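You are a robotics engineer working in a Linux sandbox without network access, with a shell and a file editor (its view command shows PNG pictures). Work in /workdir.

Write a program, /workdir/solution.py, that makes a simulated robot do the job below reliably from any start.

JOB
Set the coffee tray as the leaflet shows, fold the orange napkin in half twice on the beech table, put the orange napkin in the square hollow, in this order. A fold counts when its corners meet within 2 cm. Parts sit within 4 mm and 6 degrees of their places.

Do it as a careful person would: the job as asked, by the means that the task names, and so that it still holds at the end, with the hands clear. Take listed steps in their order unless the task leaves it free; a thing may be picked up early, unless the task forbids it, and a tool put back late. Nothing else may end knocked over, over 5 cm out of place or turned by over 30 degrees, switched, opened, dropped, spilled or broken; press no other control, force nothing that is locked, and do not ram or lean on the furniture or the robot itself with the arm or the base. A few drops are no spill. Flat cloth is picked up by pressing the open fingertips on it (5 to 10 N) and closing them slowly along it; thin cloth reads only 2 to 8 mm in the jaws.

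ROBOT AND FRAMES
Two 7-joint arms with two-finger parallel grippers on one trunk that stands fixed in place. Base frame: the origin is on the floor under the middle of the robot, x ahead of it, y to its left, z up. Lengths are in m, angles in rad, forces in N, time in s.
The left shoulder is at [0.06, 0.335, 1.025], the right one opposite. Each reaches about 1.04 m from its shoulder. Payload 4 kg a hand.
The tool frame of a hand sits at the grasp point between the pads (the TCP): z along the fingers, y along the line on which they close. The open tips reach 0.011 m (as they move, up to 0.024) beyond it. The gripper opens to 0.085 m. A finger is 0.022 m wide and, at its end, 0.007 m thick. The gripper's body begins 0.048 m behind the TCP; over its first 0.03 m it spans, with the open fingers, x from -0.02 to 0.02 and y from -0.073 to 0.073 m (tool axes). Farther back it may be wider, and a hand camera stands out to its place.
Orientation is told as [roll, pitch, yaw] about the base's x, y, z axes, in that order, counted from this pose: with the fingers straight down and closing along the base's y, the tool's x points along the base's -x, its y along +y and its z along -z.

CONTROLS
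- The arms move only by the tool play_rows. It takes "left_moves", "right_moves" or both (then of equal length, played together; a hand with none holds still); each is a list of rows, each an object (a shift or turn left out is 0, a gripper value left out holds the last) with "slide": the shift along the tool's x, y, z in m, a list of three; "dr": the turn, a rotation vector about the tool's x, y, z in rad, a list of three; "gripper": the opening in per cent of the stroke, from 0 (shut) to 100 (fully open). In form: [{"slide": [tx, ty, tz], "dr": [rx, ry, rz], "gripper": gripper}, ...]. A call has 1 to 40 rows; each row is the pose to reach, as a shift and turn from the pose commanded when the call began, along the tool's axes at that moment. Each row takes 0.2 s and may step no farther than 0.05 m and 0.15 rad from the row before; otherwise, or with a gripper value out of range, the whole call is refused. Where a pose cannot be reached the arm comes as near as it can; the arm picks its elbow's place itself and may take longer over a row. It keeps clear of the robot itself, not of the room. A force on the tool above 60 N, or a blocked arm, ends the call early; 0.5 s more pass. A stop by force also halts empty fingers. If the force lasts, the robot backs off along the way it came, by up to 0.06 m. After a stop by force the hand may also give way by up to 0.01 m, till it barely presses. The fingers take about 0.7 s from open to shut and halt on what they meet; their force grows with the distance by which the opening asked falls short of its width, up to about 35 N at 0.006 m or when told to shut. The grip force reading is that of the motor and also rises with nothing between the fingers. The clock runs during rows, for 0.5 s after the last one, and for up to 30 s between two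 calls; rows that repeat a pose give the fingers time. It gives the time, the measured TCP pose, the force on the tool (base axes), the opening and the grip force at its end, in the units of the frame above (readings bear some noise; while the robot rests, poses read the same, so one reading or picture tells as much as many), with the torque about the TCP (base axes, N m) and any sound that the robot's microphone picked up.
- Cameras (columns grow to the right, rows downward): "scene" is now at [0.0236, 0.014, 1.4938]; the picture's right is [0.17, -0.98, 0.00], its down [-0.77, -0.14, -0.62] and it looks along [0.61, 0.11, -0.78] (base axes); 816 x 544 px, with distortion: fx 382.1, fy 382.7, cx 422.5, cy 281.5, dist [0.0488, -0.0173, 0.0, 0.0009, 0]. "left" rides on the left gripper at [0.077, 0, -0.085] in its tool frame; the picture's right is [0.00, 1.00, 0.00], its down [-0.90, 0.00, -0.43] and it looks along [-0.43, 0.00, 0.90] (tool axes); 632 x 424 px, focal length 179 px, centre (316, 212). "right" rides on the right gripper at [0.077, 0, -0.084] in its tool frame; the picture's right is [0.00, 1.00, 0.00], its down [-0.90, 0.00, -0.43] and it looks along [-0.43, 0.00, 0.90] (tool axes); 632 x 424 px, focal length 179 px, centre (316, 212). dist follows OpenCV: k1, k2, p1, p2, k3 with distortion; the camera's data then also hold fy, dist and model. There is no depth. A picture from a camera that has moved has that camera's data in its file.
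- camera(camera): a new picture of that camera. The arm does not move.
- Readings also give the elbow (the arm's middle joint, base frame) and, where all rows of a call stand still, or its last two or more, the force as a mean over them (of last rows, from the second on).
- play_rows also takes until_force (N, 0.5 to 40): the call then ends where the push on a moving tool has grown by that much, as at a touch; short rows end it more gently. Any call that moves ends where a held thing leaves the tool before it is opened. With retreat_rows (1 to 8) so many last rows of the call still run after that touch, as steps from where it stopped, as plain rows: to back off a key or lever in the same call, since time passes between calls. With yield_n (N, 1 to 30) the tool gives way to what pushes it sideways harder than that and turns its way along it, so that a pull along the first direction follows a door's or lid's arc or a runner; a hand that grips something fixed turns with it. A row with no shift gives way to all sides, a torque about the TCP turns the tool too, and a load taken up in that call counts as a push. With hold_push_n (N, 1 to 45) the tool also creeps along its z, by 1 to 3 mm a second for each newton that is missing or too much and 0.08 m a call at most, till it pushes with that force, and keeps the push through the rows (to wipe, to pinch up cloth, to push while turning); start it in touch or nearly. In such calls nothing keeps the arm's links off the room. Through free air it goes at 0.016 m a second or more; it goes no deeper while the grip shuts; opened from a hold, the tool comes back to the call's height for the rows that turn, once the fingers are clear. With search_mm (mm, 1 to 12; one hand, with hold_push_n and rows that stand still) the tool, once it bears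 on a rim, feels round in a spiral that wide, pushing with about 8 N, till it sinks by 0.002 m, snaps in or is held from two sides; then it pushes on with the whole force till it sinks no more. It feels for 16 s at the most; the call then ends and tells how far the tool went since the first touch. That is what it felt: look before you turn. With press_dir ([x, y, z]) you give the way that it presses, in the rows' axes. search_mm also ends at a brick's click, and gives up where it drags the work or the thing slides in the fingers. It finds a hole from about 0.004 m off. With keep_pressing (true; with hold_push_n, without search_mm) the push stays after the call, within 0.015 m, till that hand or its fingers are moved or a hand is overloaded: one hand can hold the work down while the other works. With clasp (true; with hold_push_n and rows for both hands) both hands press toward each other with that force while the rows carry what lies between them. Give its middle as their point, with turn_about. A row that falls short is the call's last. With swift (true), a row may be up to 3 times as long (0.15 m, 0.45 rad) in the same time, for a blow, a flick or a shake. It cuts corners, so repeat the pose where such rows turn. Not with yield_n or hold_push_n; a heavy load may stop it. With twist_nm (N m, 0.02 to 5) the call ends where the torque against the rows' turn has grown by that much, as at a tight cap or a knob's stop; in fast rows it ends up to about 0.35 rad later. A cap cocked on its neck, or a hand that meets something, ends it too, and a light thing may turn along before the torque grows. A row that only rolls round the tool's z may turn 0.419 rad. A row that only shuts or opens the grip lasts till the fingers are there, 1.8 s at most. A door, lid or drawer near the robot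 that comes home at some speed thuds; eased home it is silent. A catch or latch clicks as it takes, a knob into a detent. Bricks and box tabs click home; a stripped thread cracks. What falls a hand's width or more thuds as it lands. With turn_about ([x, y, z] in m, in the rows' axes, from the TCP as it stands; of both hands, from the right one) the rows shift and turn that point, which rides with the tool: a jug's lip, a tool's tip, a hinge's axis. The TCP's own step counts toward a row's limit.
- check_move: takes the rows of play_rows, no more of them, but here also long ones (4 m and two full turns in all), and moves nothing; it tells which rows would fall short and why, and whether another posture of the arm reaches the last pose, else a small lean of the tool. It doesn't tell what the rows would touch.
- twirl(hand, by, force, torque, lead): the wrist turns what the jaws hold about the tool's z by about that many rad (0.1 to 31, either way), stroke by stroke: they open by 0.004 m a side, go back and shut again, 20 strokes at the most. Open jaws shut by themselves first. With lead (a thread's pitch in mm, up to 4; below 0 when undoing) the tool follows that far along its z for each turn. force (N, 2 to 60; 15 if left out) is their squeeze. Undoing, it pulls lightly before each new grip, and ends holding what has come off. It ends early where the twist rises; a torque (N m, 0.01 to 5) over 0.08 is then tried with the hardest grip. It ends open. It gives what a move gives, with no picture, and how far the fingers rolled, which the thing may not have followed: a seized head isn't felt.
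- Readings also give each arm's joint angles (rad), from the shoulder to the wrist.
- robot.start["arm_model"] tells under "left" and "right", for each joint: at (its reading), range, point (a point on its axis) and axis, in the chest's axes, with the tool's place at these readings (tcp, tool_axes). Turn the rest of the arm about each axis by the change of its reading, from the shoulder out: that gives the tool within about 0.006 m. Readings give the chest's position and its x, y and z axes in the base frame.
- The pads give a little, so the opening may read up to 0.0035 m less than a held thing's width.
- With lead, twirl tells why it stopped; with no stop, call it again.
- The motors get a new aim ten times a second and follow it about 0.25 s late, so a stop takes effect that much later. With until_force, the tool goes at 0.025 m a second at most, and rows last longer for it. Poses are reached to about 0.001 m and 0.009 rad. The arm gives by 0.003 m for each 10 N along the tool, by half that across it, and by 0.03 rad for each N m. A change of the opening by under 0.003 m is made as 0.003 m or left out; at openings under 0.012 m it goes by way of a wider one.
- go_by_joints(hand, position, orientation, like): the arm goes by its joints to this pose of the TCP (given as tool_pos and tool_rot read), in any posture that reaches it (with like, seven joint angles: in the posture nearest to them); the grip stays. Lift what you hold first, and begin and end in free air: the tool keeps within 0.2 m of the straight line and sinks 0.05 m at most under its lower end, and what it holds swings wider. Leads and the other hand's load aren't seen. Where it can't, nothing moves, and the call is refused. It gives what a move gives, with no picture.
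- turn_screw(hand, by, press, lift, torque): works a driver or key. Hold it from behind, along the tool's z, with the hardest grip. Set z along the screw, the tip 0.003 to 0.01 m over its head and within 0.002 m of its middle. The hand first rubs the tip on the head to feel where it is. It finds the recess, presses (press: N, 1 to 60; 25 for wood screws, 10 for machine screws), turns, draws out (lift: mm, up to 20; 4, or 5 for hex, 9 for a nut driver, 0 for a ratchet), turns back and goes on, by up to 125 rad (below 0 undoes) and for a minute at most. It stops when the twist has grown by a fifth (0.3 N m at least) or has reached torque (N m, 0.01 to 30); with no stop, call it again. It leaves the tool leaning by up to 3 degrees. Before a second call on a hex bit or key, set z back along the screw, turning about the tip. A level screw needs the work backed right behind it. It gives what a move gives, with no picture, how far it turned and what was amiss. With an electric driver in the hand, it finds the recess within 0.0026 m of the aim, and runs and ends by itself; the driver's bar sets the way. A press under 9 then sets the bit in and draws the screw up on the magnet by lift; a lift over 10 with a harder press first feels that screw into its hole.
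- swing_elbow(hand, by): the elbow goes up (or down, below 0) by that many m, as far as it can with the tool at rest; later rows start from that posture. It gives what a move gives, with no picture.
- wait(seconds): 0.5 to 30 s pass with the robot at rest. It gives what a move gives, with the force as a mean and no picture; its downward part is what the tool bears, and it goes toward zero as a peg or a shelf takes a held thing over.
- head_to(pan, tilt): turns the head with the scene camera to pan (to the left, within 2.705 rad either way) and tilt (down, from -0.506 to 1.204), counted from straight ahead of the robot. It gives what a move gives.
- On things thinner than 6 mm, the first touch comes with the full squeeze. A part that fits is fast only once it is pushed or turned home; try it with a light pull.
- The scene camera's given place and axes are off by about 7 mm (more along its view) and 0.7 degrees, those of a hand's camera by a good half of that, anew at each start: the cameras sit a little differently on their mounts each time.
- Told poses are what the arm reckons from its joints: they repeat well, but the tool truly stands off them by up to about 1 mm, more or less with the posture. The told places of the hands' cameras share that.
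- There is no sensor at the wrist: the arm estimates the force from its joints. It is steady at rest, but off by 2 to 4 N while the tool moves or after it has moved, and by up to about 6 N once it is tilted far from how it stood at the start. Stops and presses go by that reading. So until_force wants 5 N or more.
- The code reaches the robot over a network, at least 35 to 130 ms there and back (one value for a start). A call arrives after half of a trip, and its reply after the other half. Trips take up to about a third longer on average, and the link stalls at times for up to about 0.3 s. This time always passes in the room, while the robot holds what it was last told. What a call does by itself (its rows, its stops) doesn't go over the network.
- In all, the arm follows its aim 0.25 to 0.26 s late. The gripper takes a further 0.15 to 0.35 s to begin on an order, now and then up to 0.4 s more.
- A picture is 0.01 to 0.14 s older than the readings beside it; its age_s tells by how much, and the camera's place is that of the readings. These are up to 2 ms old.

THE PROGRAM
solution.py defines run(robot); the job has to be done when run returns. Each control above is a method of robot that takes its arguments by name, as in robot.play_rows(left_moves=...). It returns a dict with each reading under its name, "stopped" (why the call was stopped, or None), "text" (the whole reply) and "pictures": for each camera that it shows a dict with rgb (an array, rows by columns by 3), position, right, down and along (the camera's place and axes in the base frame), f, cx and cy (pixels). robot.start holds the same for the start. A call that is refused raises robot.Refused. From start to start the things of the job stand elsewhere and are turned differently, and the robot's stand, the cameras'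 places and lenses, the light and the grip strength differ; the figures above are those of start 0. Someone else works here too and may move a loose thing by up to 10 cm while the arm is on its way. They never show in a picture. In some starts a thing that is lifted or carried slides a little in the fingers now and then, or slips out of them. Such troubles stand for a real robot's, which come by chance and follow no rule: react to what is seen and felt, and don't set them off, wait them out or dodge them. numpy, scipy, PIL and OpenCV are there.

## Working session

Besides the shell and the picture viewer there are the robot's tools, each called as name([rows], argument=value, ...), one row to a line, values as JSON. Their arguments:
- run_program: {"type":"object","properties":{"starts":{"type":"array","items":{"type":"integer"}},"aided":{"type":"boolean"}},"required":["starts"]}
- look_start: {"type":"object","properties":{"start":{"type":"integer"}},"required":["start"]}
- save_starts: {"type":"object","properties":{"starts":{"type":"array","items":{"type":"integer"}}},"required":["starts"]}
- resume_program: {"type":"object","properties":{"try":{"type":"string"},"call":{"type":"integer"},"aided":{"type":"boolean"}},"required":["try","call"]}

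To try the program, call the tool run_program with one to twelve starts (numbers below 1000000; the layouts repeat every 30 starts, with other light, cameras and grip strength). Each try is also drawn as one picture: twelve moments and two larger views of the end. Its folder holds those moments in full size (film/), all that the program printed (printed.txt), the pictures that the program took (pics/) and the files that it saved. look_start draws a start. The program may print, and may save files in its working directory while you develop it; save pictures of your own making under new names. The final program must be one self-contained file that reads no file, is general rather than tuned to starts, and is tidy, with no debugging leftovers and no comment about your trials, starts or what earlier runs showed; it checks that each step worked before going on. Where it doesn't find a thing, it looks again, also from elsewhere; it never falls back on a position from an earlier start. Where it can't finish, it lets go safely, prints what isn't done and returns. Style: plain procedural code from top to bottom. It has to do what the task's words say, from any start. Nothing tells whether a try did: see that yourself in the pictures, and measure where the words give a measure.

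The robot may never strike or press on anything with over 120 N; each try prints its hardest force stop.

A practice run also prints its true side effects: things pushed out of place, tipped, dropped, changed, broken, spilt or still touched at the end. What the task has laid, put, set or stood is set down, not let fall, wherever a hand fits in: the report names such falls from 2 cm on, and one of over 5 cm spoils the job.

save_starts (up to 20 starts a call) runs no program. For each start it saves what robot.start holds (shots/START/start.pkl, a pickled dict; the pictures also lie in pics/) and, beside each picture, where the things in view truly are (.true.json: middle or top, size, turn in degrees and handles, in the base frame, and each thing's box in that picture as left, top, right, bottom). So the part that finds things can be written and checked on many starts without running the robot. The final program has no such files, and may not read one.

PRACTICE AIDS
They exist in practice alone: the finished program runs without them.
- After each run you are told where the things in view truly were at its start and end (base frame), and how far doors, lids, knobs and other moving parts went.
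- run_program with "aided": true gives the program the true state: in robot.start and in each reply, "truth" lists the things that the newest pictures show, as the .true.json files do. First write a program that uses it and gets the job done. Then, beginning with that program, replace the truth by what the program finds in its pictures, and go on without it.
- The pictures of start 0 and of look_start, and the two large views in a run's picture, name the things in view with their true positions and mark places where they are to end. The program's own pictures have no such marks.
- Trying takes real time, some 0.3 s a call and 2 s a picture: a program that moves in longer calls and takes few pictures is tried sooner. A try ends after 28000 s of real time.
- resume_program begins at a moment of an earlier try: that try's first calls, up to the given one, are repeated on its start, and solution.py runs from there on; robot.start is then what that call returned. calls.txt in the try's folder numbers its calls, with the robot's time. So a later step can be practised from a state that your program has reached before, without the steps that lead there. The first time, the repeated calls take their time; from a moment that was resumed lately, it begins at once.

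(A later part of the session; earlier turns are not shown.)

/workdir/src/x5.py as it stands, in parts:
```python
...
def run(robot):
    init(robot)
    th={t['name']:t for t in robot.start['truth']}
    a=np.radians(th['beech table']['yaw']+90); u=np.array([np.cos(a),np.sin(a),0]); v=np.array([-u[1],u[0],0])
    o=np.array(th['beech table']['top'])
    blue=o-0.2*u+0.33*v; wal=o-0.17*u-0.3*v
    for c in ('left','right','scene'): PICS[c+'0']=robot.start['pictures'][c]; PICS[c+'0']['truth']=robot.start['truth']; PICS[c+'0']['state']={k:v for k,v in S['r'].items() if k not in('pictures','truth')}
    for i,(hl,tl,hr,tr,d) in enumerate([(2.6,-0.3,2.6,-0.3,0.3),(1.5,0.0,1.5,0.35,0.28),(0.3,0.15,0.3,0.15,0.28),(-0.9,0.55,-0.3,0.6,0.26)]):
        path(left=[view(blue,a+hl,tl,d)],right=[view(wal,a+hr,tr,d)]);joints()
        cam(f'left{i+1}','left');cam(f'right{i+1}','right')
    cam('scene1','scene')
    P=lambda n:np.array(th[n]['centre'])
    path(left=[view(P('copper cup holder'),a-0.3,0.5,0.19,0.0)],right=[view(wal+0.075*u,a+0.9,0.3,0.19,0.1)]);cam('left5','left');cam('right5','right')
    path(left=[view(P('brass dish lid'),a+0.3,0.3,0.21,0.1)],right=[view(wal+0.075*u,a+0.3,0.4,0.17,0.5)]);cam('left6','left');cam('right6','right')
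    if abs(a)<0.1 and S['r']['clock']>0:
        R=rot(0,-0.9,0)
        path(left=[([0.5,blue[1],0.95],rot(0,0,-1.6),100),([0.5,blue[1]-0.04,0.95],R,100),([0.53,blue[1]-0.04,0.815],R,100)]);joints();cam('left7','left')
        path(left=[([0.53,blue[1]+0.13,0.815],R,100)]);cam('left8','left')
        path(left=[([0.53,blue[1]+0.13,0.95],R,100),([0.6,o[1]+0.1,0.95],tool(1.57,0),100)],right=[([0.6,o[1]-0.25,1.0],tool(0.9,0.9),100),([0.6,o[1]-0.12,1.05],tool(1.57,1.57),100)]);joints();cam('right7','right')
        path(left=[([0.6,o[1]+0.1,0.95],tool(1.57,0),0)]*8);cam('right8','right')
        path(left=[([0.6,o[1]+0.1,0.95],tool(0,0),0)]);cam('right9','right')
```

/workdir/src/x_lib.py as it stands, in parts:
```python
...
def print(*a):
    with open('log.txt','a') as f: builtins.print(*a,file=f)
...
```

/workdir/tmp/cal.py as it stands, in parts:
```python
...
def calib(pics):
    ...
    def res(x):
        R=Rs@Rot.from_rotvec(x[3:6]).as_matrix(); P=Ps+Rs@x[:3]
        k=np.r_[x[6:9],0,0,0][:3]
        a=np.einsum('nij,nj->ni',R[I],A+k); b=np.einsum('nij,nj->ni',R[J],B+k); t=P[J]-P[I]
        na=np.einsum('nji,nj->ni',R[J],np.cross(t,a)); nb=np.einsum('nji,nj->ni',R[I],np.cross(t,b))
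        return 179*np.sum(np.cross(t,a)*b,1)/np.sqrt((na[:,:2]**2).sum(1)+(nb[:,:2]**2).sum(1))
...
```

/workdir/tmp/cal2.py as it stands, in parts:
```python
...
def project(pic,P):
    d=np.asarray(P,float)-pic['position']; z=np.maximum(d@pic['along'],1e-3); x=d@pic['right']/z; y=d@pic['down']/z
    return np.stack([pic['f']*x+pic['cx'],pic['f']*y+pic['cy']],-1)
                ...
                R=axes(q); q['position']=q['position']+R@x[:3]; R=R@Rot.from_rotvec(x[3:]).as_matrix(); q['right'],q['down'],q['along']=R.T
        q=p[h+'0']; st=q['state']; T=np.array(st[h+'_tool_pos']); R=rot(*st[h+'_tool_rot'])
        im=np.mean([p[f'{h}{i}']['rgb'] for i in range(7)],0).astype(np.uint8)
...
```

View /workdir/tmp/a.jpg

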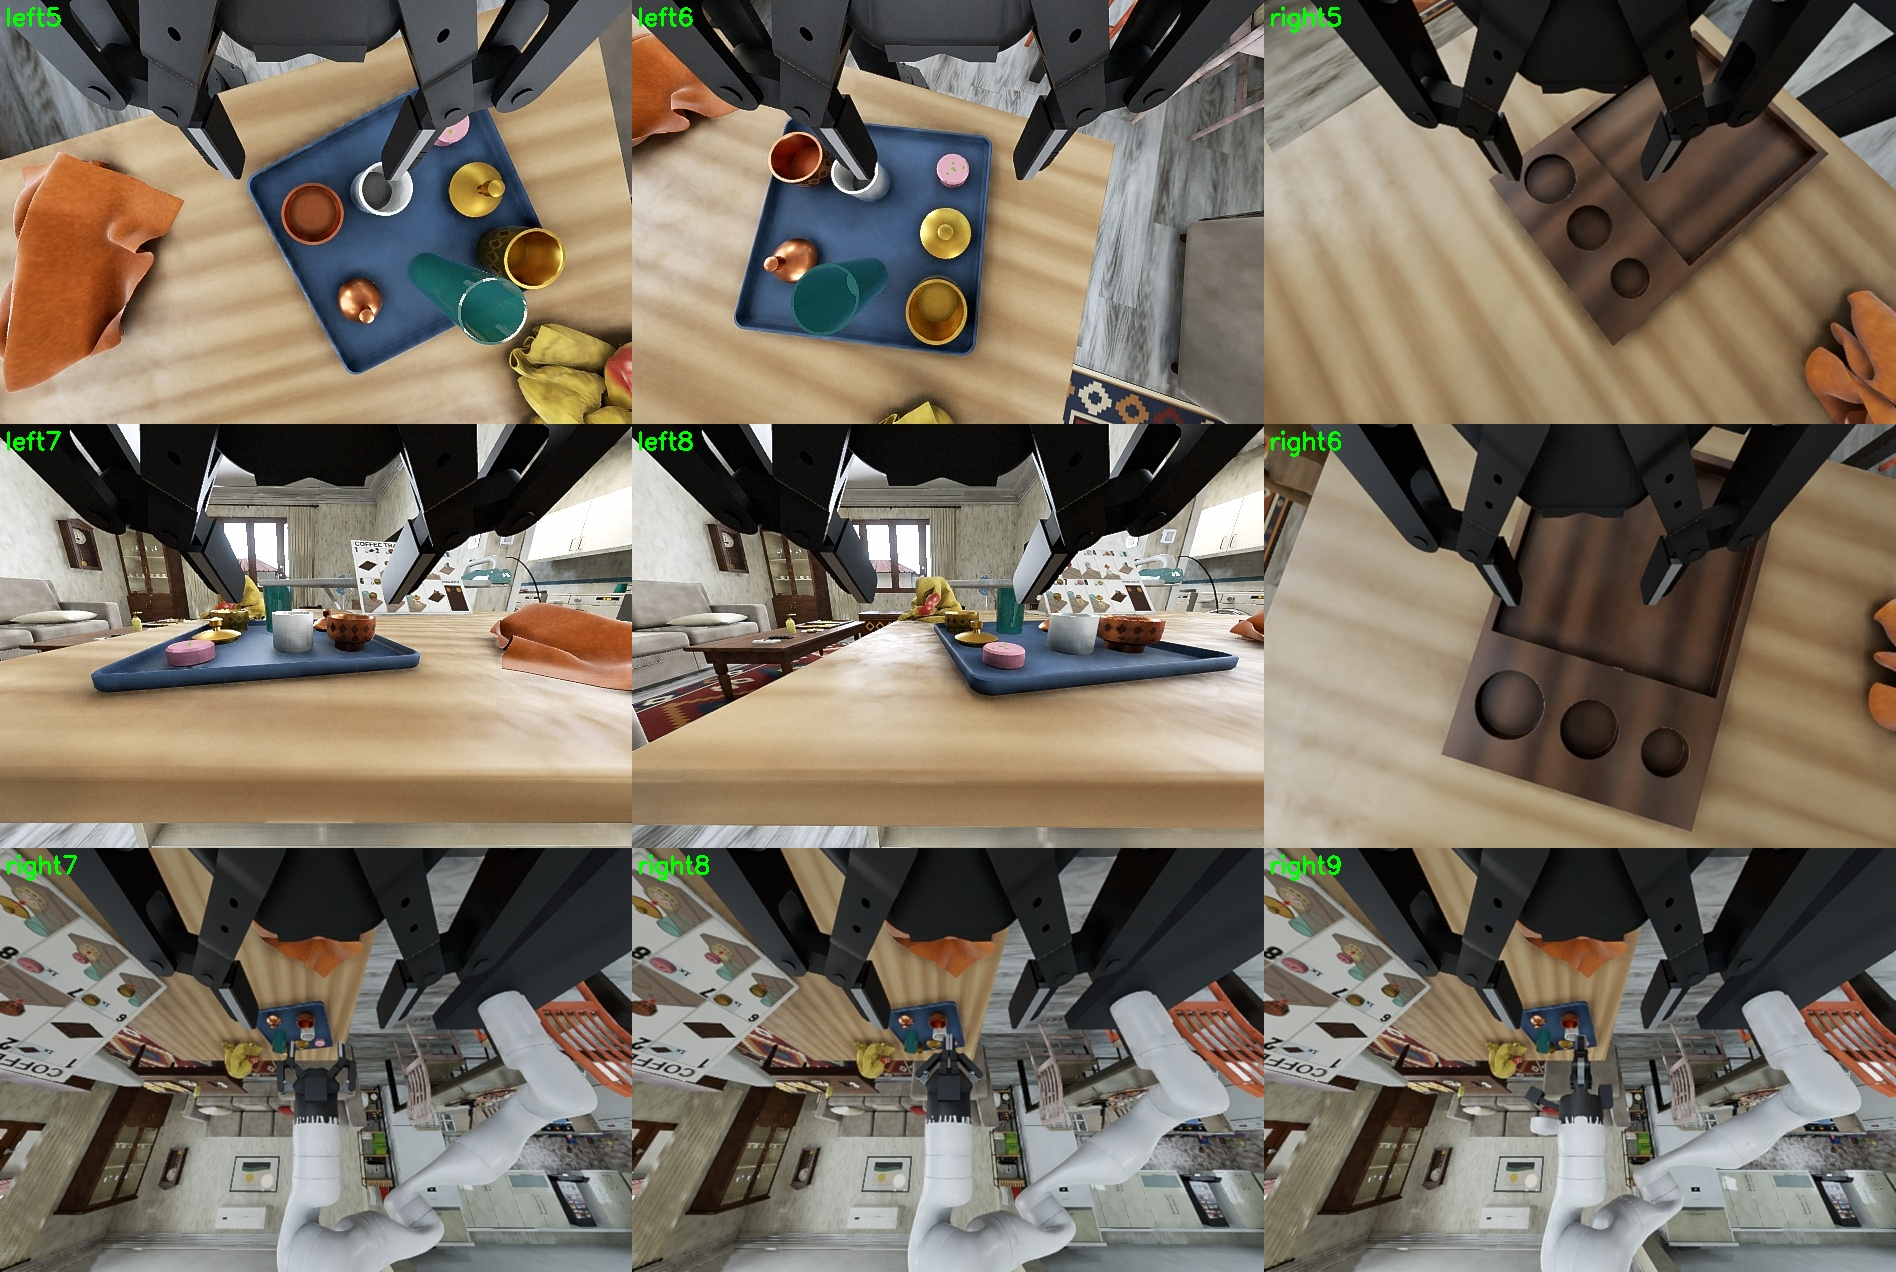

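View /workdir/tmp/b.jpg

```text
The path /workdir/tmp/b.jpg does not exist. Please provide a valid path.
```

View /workdir/tmp/c.jpg

```text
The path /workdir/tmp/c.jpg does not exist. Please provide a valid path.
```

```bash
cd /workdir; rm tmp/a.jpg; python3 tmp/cal2.py && python3 tmp/prof.py
```

```text
(no output)
```

View /workdir/tmp/a.jpg

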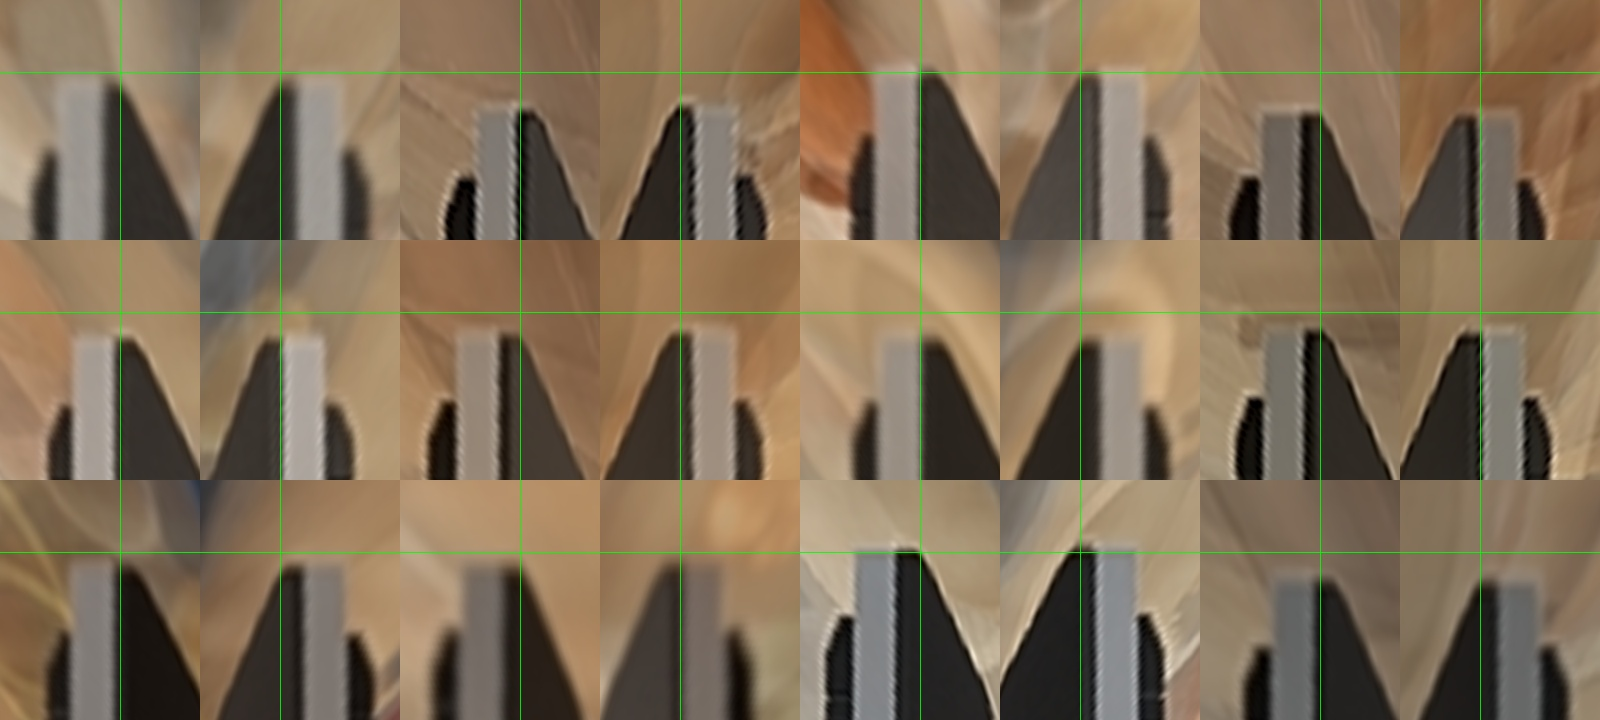

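View /workdir/tmp/b.jpg

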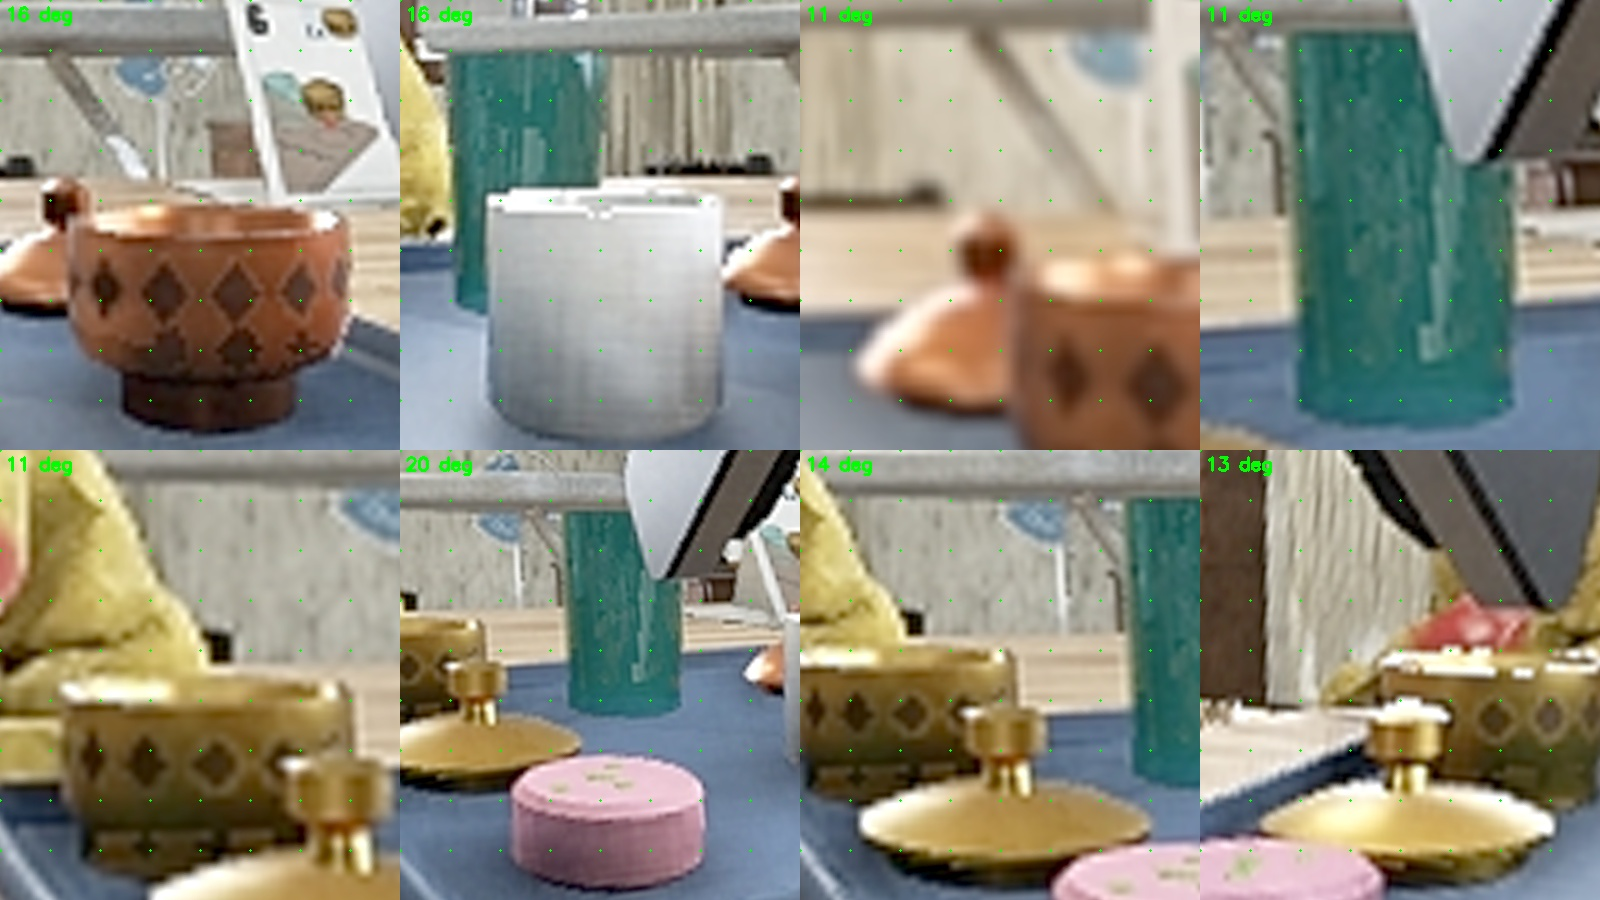

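View /workdir/tmp/c.jpg

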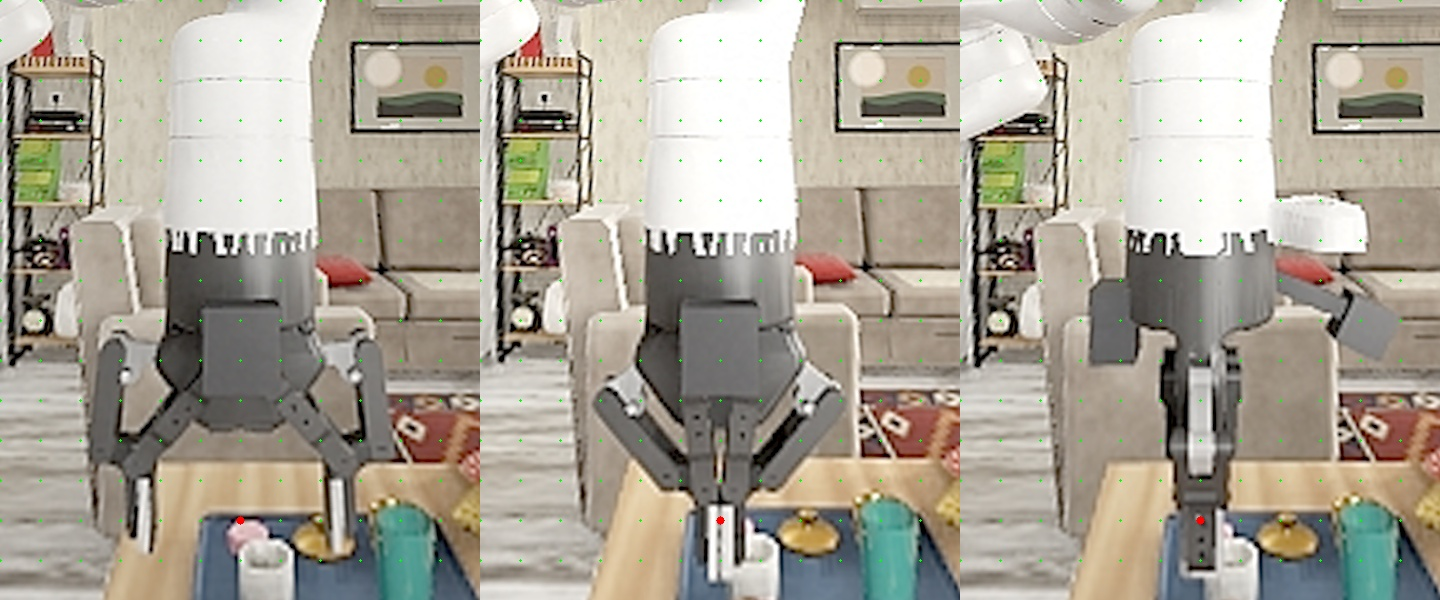

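```bash
cd /workdir; cat > src/a_core.py <<'E'
"""Set the coffee tray, fold the napkin in half twice and put it in the square hollow.

Once the table is found, all places are given in its frame: x runs from its front
edge to the back, y to the left and z up from its top.
"""
import itertools

import cv2
import numpy as np
from scipy.ndimage import map_coordinates, maximum_filter
from scipy.optimize import least_squares
from scipy.spatial.transform import Rotation

HANDS = ("left", "right")
OTHER = {"left": "right", "right": "left"}
SIDE = {"left": 1.0, "right": -1.0}
UP = np.array([0.0, 0.0, 1.0])
STROKE = 0.085
WRIST_TO_TCP = 0.3095
WRIST_REACH = 0.72
CAMERA_IN_TOOL = np.array([0.077, 0.0, -0.085])

# What is known in this run: the robot, its last readings, the frame, the cameras' mounts, the things.
world = {}


# ---------------------------------------------------------------- geometry

def unit(vector):
    return vector / np.maximum(np.linalg.norm(vector, axis=-1, keepdims=True), 1e-9)


def turn(vector):
    return Rotation.from_rotvec(vector).as_matrix()


def wrap(angle):
    return (angle + np.pi) % (2 * np.pi) - np.pi


def direction(angle):
    return np.array([np.cos(angle), np.sin(angle), 0.0])


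def at_height(point, z):
    return np.array([point[0], point[1], z])


def grid(*ranges):
    return np.stack(np.meshgrid(*ranges, indexing="ij"), -1)


def tool_axes(heading, tilt, lean=None):
    """Tool axes with the camera toward heading and the fingers tilted toward lean (or heading)."""
    lean = heading if lean is None else lean
    return turn(tilt * direction(lean - np.pi / 2)) @ turn(heading * UP) @ np.diag([1.0, -1.0, -1.0])


def tip_length(opening):
    """How far the fingertips reach beyond the TCP; they swing forward as they close."""
    return 0.0243 - 0.057 + np.sqrt(0.057 ** 2 - (opening / 2 - 0.006) ** 2)


def gripper_boxes(opening):
    """The gripper as boxes (low corner, high corner) in the tool frame."""
    half, tip = opening / 2, tip_length(opening)
    boxes = [((-0.011, half, tip - 0.009), (0.011, half + 0.0075, tip)),
             ((-0.011, half, tip - 0.038), (0.011, half + 0.012, tip - 0.009)),
             ((-0.016, half, tip - 0.055), (0.016, half + 0.031, tip - 0.038))]
    for a, b in ((0.0, 0.33), (0.33, 0.67), (0.67, 1.0)):
        inner = min(half + (0.008 - half) * t for t in (a, b))
        outer = max(half + 0.033 + (0.036 - half) * t for t in (a, b))
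        boxes.append(((-0.02, inner, tip - 0.055 - 0.04 * b), (0.02, outer, tip - 0.055 - 0.04 * a)))
    boxes += [((low[0], -high[1], low[2]), (high[0], -low[1], high[2])) for low, high in boxes]
    boxes += [((-0.015, -0.025, -0.095), (0.015, 0.025, -0.046)),
              ((-0.02, -0.07, -0.098), (0.02, 0.07, -0.07)),
              ((-0.04, -0.04, -0.26), (0.04, 0.04, -0.093)),
              ((-0.057, -0.019, -0.12), (-0.03, 0.019, -0.077)),
              ((0.06, -0.018, -0.12), (0.101, 0.018, -0.079)),
              ((0.03, -0.048, -0.165), (0.085, 0.048, -0.133))]
    return np.array(boxes)


# ---------------------------------------------------------------- moving

def to_frame(point):
    return world["axes"].T @ (np.asarray(point, float) - world["origin"])


def shoulder(hand):
    return to_frame([0.06, 0.335 * SIDE[hand], 1.025])


def bearing(hand, point):
    offset = point - shoulder(hand)
    return np.arctan2(offset[1], offset[0])


def pose(hand):
    now = world["now"]
    axes = Rotation.from_euler("xyz", now[hand + "_tool_rot"]).as_matrix() @ np.diag([-1.0, 1.0, -1.0])
    return to_frame(now[hand + "_tool_pos"]), world["axes"].T @ axes


def width(hand):
    return world["now"][hand + "_width"]


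def reaches(hand, position, axes):
    return 0.28 < np.linalg.norm(position - WRIST_TO_TCP * axes[:, 2] - shoulder(hand)) < WRIST_REACH


def lean_and_spin(hand, position, axes):
    """Tool axes as a lean and a spin; the spin is counted within the range of the wrist."""
    side = np.cross(-UP, axes[:, 2])
    lean = unit(side) * np.arctan2(np.linalg.norm(side), -axes[2, 2])
    level = turn(-lean) @ axes[:, 0]
    middle = bearing(hand, position) + 0.9
    return lean, middle + wrap(np.arctan2(level[1], level[0]) - middle)


def play(rows, **options):
    moves = {hand + "_moves": rows[hand] for hand in rows}
    world["now"] = world["robot"].play_rows(**moves, **options)
    return world["now"]["stopped"]


def move(paths, speed=0.22, opening=None, **options):
    """Lead hands together through their lists of (position, axes). Tells why it stopped, if it did."""
    poses = {hand: [pose(hand)] for hand in paths}
    for goals in zip(*paths.values()):
        legs, count = {}, 1
        for hand, goal in zip(paths, goals):
            a, b = (np.r_[p, np.hstack(lean_and_spin(hand, p, axes))] for p, axes in (poses[hand][-1], goal))
            angle = np.linalg.norm(b[3:6] - a[3:6]) + abs(b[6] - a[6])
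            count = max(count, np.linalg.norm(b[:3] - a[:3]) / (0.2 * speed), angle / 0.14)
            legs[hand] = a, b
        for hand, (a, b) in legs.items():
            for step in np.linspace(a, b, int(np.ceil(count)) + 1)[1:]:
                poses[hand].append((step[:3], turn(step[3:6]) @ tool_axes(step[6], 0.0)))
    jaws = {} if opening is None else {"gripper": min(100.0, 100 * opening / STROKE)}
    for first in range(0, len(poses[hand]) - 1, 40):
        rows = {}
        for hand in paths:
            start, frame = poses[hand][first]
            rows[hand] = [{"slide": (frame.T @ (p - start)).tolist(),
                           "dr": Rotation.from_matrix(frame.T @ axes).as_rotvec().tolist(), **jaws}
                          for p, axes in poses[hand][first + 1:first + 41]]
        if play(rows, **options):
            break
    return world["now"]["stopped"]


def shift(hands, offset, **options):
    return move({hand: [(pose(hand)[0] + offset, pose(hand)[1])] for hand in hands}, **options)


def grip(hands, openings, **options):
    rows = [{"gripper": float(np.clip(100 * opening / STROKE, 0, 100))} for opening in openings]
    return play({hand: rows for hand in hands}, **options)


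def view_pose(hand, target, distance, heading=None, tilt=0.1):
    """A pose in reach from which the hand's camera sees the target clear of the fingers."""
    lean = bearing(hand, target)
    for tilt in np.arange(tilt, 1.3, 0.05):
        axes = tool_axes(lean if heading is None else heading, tilt, lean)
        position = target - axes @ (CAMERA_IN_TOOL + distance * np.array([-0.15, 0.0, 0.99]))
        if reaches(hand, position, axes):
            break
    return position, axes


# ---------------------------------------------------------------- pictures

def make_view(camera, picture):
    """A picture with its camera's data as told, in the present frame."""
    u, _, vt = np.linalg.svd(np.column_stack([picture[key] for key in ("right", "down", "along")]))
    view = {"rgb": picture["rgb"], "position": to_frame(picture["position"]), "axes": world["axes"].T @ u @ vt,
            "focal": np.array([picture["f"], picture.get("fy", picture["f"])]),
            "centre": np.array([picture["cx"], picture["cy"]]) - 0.5, "dist": picture.get("dist")}
    if camera in HANDS:
        view["tool"], view["opening"] = pose(camera), width(camera)
    return view


def remounted(view, mount):
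    return {**view, "position": view["position"] + view["axes"] @ mount[:3], "axes": view["axes"] @ turn(mount[3:])}


def project(view, points):
    local = (points - view["position"]) @ view["axes"]
    flat = local[..., :2] / np.maximum(local[..., 2:], 0.004)
    if view["dist"] is not None:
        k1, k2, p1, p2, k3 = view["dist"]
        x, y = flat[..., 0], flat[..., 1]
        r2 = np.minimum(x * x + y * y, 2.5)
        radial = 1 + r2 * (k1 + r2 * (k2 + r2 * k3))
        flat = np.stack([x * radial + 2 * p1 * x * y + p2 * (r2 + 2 * x * x),
                         y * radial + 2 * p2 * x * y + p1 * (r2 + 2 * y * y)], -1)
    return flat * view["focal"] + view["centre"]


def sample(image, pixels):
    """Values of an image at (column, row) places; zero outside it."""
    if image.ndim == 3:
        return np.stack([sample(image[..., i], pixels) for i in range(image.shape[2])], -1)
    return map_coordinates(image, [pixels[..., 1], pixels[..., 0]], np.float32, order=1)


def prepared(view):
    """Add the colour gradients and the mask of what the hand itself doesn't hide."""
    free = np.ones(view["rgb"].shape[:2], np.uint8)
    if "tool" in view:
        position, axes = view["tool"]
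        for box in gripper_boxes(view["opening"])[:-4]:
            pixels = project(view, position + grid(*box.T).reshape(-1, 3) @ axes.T)
            cv2.fillConvexPoly(free, cv2.convexHull(pixels.round().astype(np.int32)), 0)
    red, green, blue = np.log(cv2.GaussianBlur(view["rgb"].astype(np.float32), (0, 0), 0.8) + 40).transpose(2, 0, 1)
    colour = np.dstack([(red + green + blue) / 3, 2 * (red - green), 1.5 * (green - blue)])
    return {**view, "free": cv2.erode(free, np.ones((3, 3), np.uint8)),
            "dx": cv2.Sobel(colour, -1, 1, 0, scale=0.125), "dy": cv2.Sobel(colour, -1, 0, 1, scale=0.125)}


def snapshot(camera):
    return make_view(camera, world["robot"].camera(camera=camera)["pictures"][camera])


def look(camera):
    return prepared(remounted(snapshot(camera), world["mount"][camera]))


def image_normals(view, points, tangents):
    pixels = project(view, points)
    along = unit(project(view, points + 0.0005 * tangents) - pixels)
    return pixels, along[..., ::-1] * [1, -1]


def edge_strength(view, pixels, normals):
    """How much more the colour changes across than along the outline at these places."""
    dx, dy = sample(view["dx"], pixels), sample(view["dy"], pixels)
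    across = np.linalg.norm(dx * normals[..., :1] + dy * normals[..., 1:], axis=-1)
    along = np.linalg.norm(dy * normals[..., :1] - dx * normals[..., 1:], axis=-1)
    return np.maximum(across - 1.5 * along, 0) * (sample(view["free"], pixels) > 0.99)


def outline_score(view, points, tangents):
    """From 0 to 1: how well outlines (the last axis but one runs along each) lie on edges."""
    pixels, normals = image_normals(view, points, tangents)
    strength = edge_strength(view, pixels, normals)
    seen = np.maximum(sample(view["free"], pixels).sum(-1), 0.4 * points.shape[-2])
    return (strength / (strength + 0.03)).sum(-1) / seen


def nearest_edges(view, points, tangents, span):
    """For each outline point: the nearby edge's pixel, its normal, and whether there is one."""
    pixels, normals = image_normals(view, points, tangents)
    steps = np.arange(-span, span + 0.1, 0.25)
    strength = edge_strength(view, pixels[:, None] + steps[:, None] * normals[:, None], normals[:, None])
    strength = cv2.GaussianBlur(strength, (7, 1), 1.5, borderType=cv2.BORDER_REPLICATE)
    peaks = strength * (strength >= maximum_filter(strength, (1, 3)))
    peaks[:, [0, -1]] = 0
    best = (peaks / (peaks + 0.05) * np.exp(-0.5 * (steps / span) ** 2)).argmax(1)
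    return pixels + steps[best, None] * normals, normals, peaks[np.arange(len(best)), best] > 0.012


def fit_outline(views, outline, place, freedom, spans=(3, 2, 1.5)):
    """Settle a body's outline on the edges of the views.

    outline(eye) gives points and tangents in the body's frame, place is (position, axes), and each
    row of freedom is a way (shift, turn) in which it may move, as large as is to be expected.
    Returns the place and the share of the visible outline that lies on edges.
    """
    def moved(amounts):
        step = amounts @ freedom
        return place[0] + step[:3], turn(step[3:]) @ place[1]

    def misses(amounts):
        position, axes = moved(amounts)
        gaps = [((project(view, position + points @ axes.T) - edges) * normals).sum(1)
                for view, points, edges, normals in matches]
        return np.concatenate(gaps + [0.5 * amounts])

    amounts = np.zeros(len(freedom))
    for span in spans:
        position, axes = moved(amounts)
        matches, seen = [], 0
        for view in views:
            points, tangents = outline(axes.T @ (view["position"] - position))
            edges, normals, found = nearest_edges(view, position + points @ axes.T, tangents @ axes.T, span)
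            matches.append((view, points[found], edges[found], normals[found]))
            seen += max(sample(view["free"], project(view, position + points @ axes.T)).sum(), 0.3 * len(points))
        amounts = least_squares(misses, amounts, loss="cauchy", f_scale=span / 3).x
    return moved(amounts), (np.abs(misses(amounts)[:-len(amounts)]) < 0.8).sum() / seen


# ---------------------------------------------------------------- the hand cameras' mounts

def matched_rays(views):
    """Features seen in two of the views: the views' numbers and both rays in camera axes."""
    sift = cv2.SIFT_create(2500, contrastThreshold=0.015, enable_precise_upscale=True)
    features = []
    for view in views:
        keys, marks = sift.detectAndCompute(cv2.cvtColor(view["rgb"], cv2.COLOR_RGB2GRAY), prepared(view)["free"])
        flat = (np.array([key.pt for key in keys]) - view["centre"]) / view["focal"]
        features.append((np.c_[flat, np.ones(len(flat))], np.sqrt(marks / marks.sum(1, keepdims=True))))
    pairs = []
    for i, j in itertools.combinations(range(len(views)), 2):
        for best, second in cv2.BFMatcher().knnMatch(features[i][1], features[j][1], k=2):
            if best.distance < 0.8 * second.distance:
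                pairs.append((i, j, features[i][0][best.queryIdx], features[j][0][best.trainIdx]))
    return [np.array(column) for column in zip(*pairs)]


def pad_edges(view):
    """The two edges of each open pad that stand out against the room, with the way off the pad."""
    position, axes = view["tool"]
    tip, edges = tip_length(view["opening"]), []
    for y in (-view["opening"] / 2, view["opening"] / 2):
        edges += [((x, y, tip), (1, 0, 0), (0, 0, 1)) for x in np.linspace(-0.008, 0.009, 14)]
        edges += [((-0.011, y, tip - z), (0, 0, 1), (-1, 0, 0)) for z in np.linspace(0.004, 0.032, 14)]
    points, tangents, outward = np.array(edges, float).transpose(1, 0, 2) @ axes.T
    return position + points, tangents, outward


def find_mount(views):
    """How a camera truly sits on its hand, from features of the room and from its own fingers."""
    first, second, rays_a, rays_b = matched_rays(views)
    places, frames = (np.array([view[key] for view in views]) for key in ("position", "axes"))
    blend = {**views[-1], "rgb": np.mean([view["rgb"] for view in views], 0)}
    points, tangents, outward = pad_edges(blend)

    def ray_gaps(mount):
        axes, eyes = frames @ turn(mount[3:]), places + frames @ mount[:3]
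        a, b = np.einsum("nij,nj->ni", axes[first], rays_a), np.einsum("nij,nj->ni", axes[second], rays_b)
        plane_a, plane_b = np.cross(eyes[second] - eyes[first], a), np.cross(eyes[second] - eyes[first], b)
        slopes = np.c_[np.einsum("nji,nj->ni", axes[second], plane_a)[:, :2],
                       np.einsum("nji,nj->ni", axes[first], plane_b)[:, :2]]
        return blend["focal"][0] * (plane_a * b).sum(1) / np.maximum(np.linalg.norm(slopes, axis=1), 1e-9)

    def all_gaps(mount):
        pads = ((project(remounted(blend, mount), points) - edges) * normals).sum(1)[found]
        return np.r_[ray_gaps(mount)[good], np.tile(pads, 4)]

    mount = np.zeros(6)
    for limit in (10, 3):
        good = np.abs(ray_gaps(mount)) < limit
        mount = least_squares(lambda m: np.r_[ray_gaps(m)[good], m / 0.01], mount,
                              loss="cauchy", f_scale=limit / 3, x_scale=0.01).x
    near, far = np.arange(-0.003, 0.0031, 0.0005), np.arange(-0.012, 0.0121, 0.0005)
    offsets = grid(near, near, far).reshape(-1, 1, 3) @ blend["tool"][1].T
    grey, view = np.log(blend["rgb"].mean(2) + 20), remounted(blend, mount)
    outside, inside = (sample(grey, project(view, points + offsets + step * outward)) for step in (0.0015, -0.0015))
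    mount[:3] -= blend["axes"].T @ offsets[np.minimum(outside - inside, 0.6).sum(1).argmax(), 0]
    blend = {**prepared(blend), "free": np.ones(grey.shape)}
    for limit in (3, 1.5):
        good = np.abs(ray_gaps(mount)) < limit
        edges, normals, found = nearest_edges(remounted(blend, mount), points, tangents, limit)
        mount = least_squares(all_gaps, mount, loss="cauchy", f_scale=limit / 3, x_scale=0.01).x
    return mount, good.sum() > 80 and found.mean() > 0.7
E
cat > tmp/dev.py <<'E'
import glob,pickle,time,sys
for f in sorted(glob.glob('/workdir/src/[a-w]_*.py')): exec(compile(open(f).read(),f,'exec'))
np.set_printoptions(suppress=True,linewidth=200,precision=4)
def load9(s):
    p=pickle.load(open(f'/workdir/runs/009_start{s}/pics.pkl','rb')); world.update(axes=np.eye(3),origin=np.array([0,0,0.74])); V={}; th={}
    for n,q in p.items():
        world['now']=q['state']; V[n]=make_view(n[:-1],q); th.update({t['name']:t for t in q['truth']})
    return V,th
E
cat > tmp/t1.py <<'E'
exec(open('/workdir/tmp/dev.py').read())
tiles=[];out={}
for s in (0,3,9,13,17,26):
    V,th=load9(s)
    for h in HANDS:
        t=time.time(); m,ok=find_mount([V[f'{h}{i}'] for i in range(5)]); m2,_=find_mount([V[f'{h}{i}'] for i in range(7)]); print(s,h,(m*1000).round(1),((m2-m)*1000).round(1),ok,round(time.time()-t,1))
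        for n in V:
            if n.startswith(h): V[n]=remounted(V[n],m)
    out[s]=V,th
    w=th['walnut coffee tray']; R=turn(np.radians(w['yaw']+90)*UP); c=at_height(w['centre'],0)
    for n in ('right6',):
        P=grid(0.16-np.arange(260)*0.0005,0.11-np.arange(440)*0.0005,[0.016])[:,:,0]@R.T+c
        t=sample(V[n]['rgb'],project(V[n],P)); t=(255*(t/255)**0.7).astype(np.uint8)[...,::-1].copy(); t[::20,::20]=(0,255,0); tiles.append(t)
pickle.dump(out,open('/workdir/tmp/cal.pkl','wb'))
cv2.imwrite('/workdir/tmp/a.png',np.vstack([np.hstack(tiles[:3]),np.hstack(tiles[3:])]))
E
python3 tmp/t1.py
```

```text
0 left [ 1.1 -2.1  0.3  6.7 -4.5  7.3] [ 1.2 -1.1 -1.3 -3.4 -0.7 -1.8] True 1.5
0 right [ 0.4 -0.3 -9.3  4.7 -1.9  5.5] [ 0.   1.2 -0.4  0.8 -0.3  0.9] True 0.9
3 left [1.9 3.1 4.7 4.1 1.8 3.4] [ 1.9 -1.9  0.1 -0.8  0.1 -1.1] True 2.3
3 right [-0.6 -2.2 -8.3  2.2  4.8 -2.9] [-0.7  0.5 -0.   2.4 -0.1  2.3] True 1.2
9 left [-3.3  1.5 10.4  0.4 -0.4 -4. ] [ 0.8 -1.  -0.6 -0.9 -0.2 -1.2] True 1.0
9 right [ 1.8 -1.  -6.7 -1.2  0.1  4.6] [ 0.2  1.4  0.1  1.3 -0.2  0. ] True 1.0
13 left [ 3.4 -1.4  5.  -6.2 -3.5  6.6] [-0.7  2.8  0.2  3.6  0.9 -3. ] True 1.8
13 right [-2.9  0.4 -1.4  9.7 -6.2  4.2] [ 0.2  0.  -0.1  0.  -0.3  0.5] True 1.0
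17 left [ 5.8  3.3 -5.3  0.7 -5.  -7.1] [-1.7  0.3  0.6  0.1  0.2  1.7] True 1.3
17 right [-1.8  1.  -1.6 -1.  10.9 -0.7] [ 0.7 -0.  -0.3  0.1 -0.2 -1.5] True 0.9
26 left [ 1.2  0.6  5.1  1.8 -1.5 -3.7] [ 0.4  1.2 -0.1  1.2 -0.3  1.3] True 1.2
26 right [ -0.2   3.3  -0.1   4.3  -0.9 -11.7] [ 0.1 -0.6 -0.1 -0.2 -0.1  0.1] True 0.8
```

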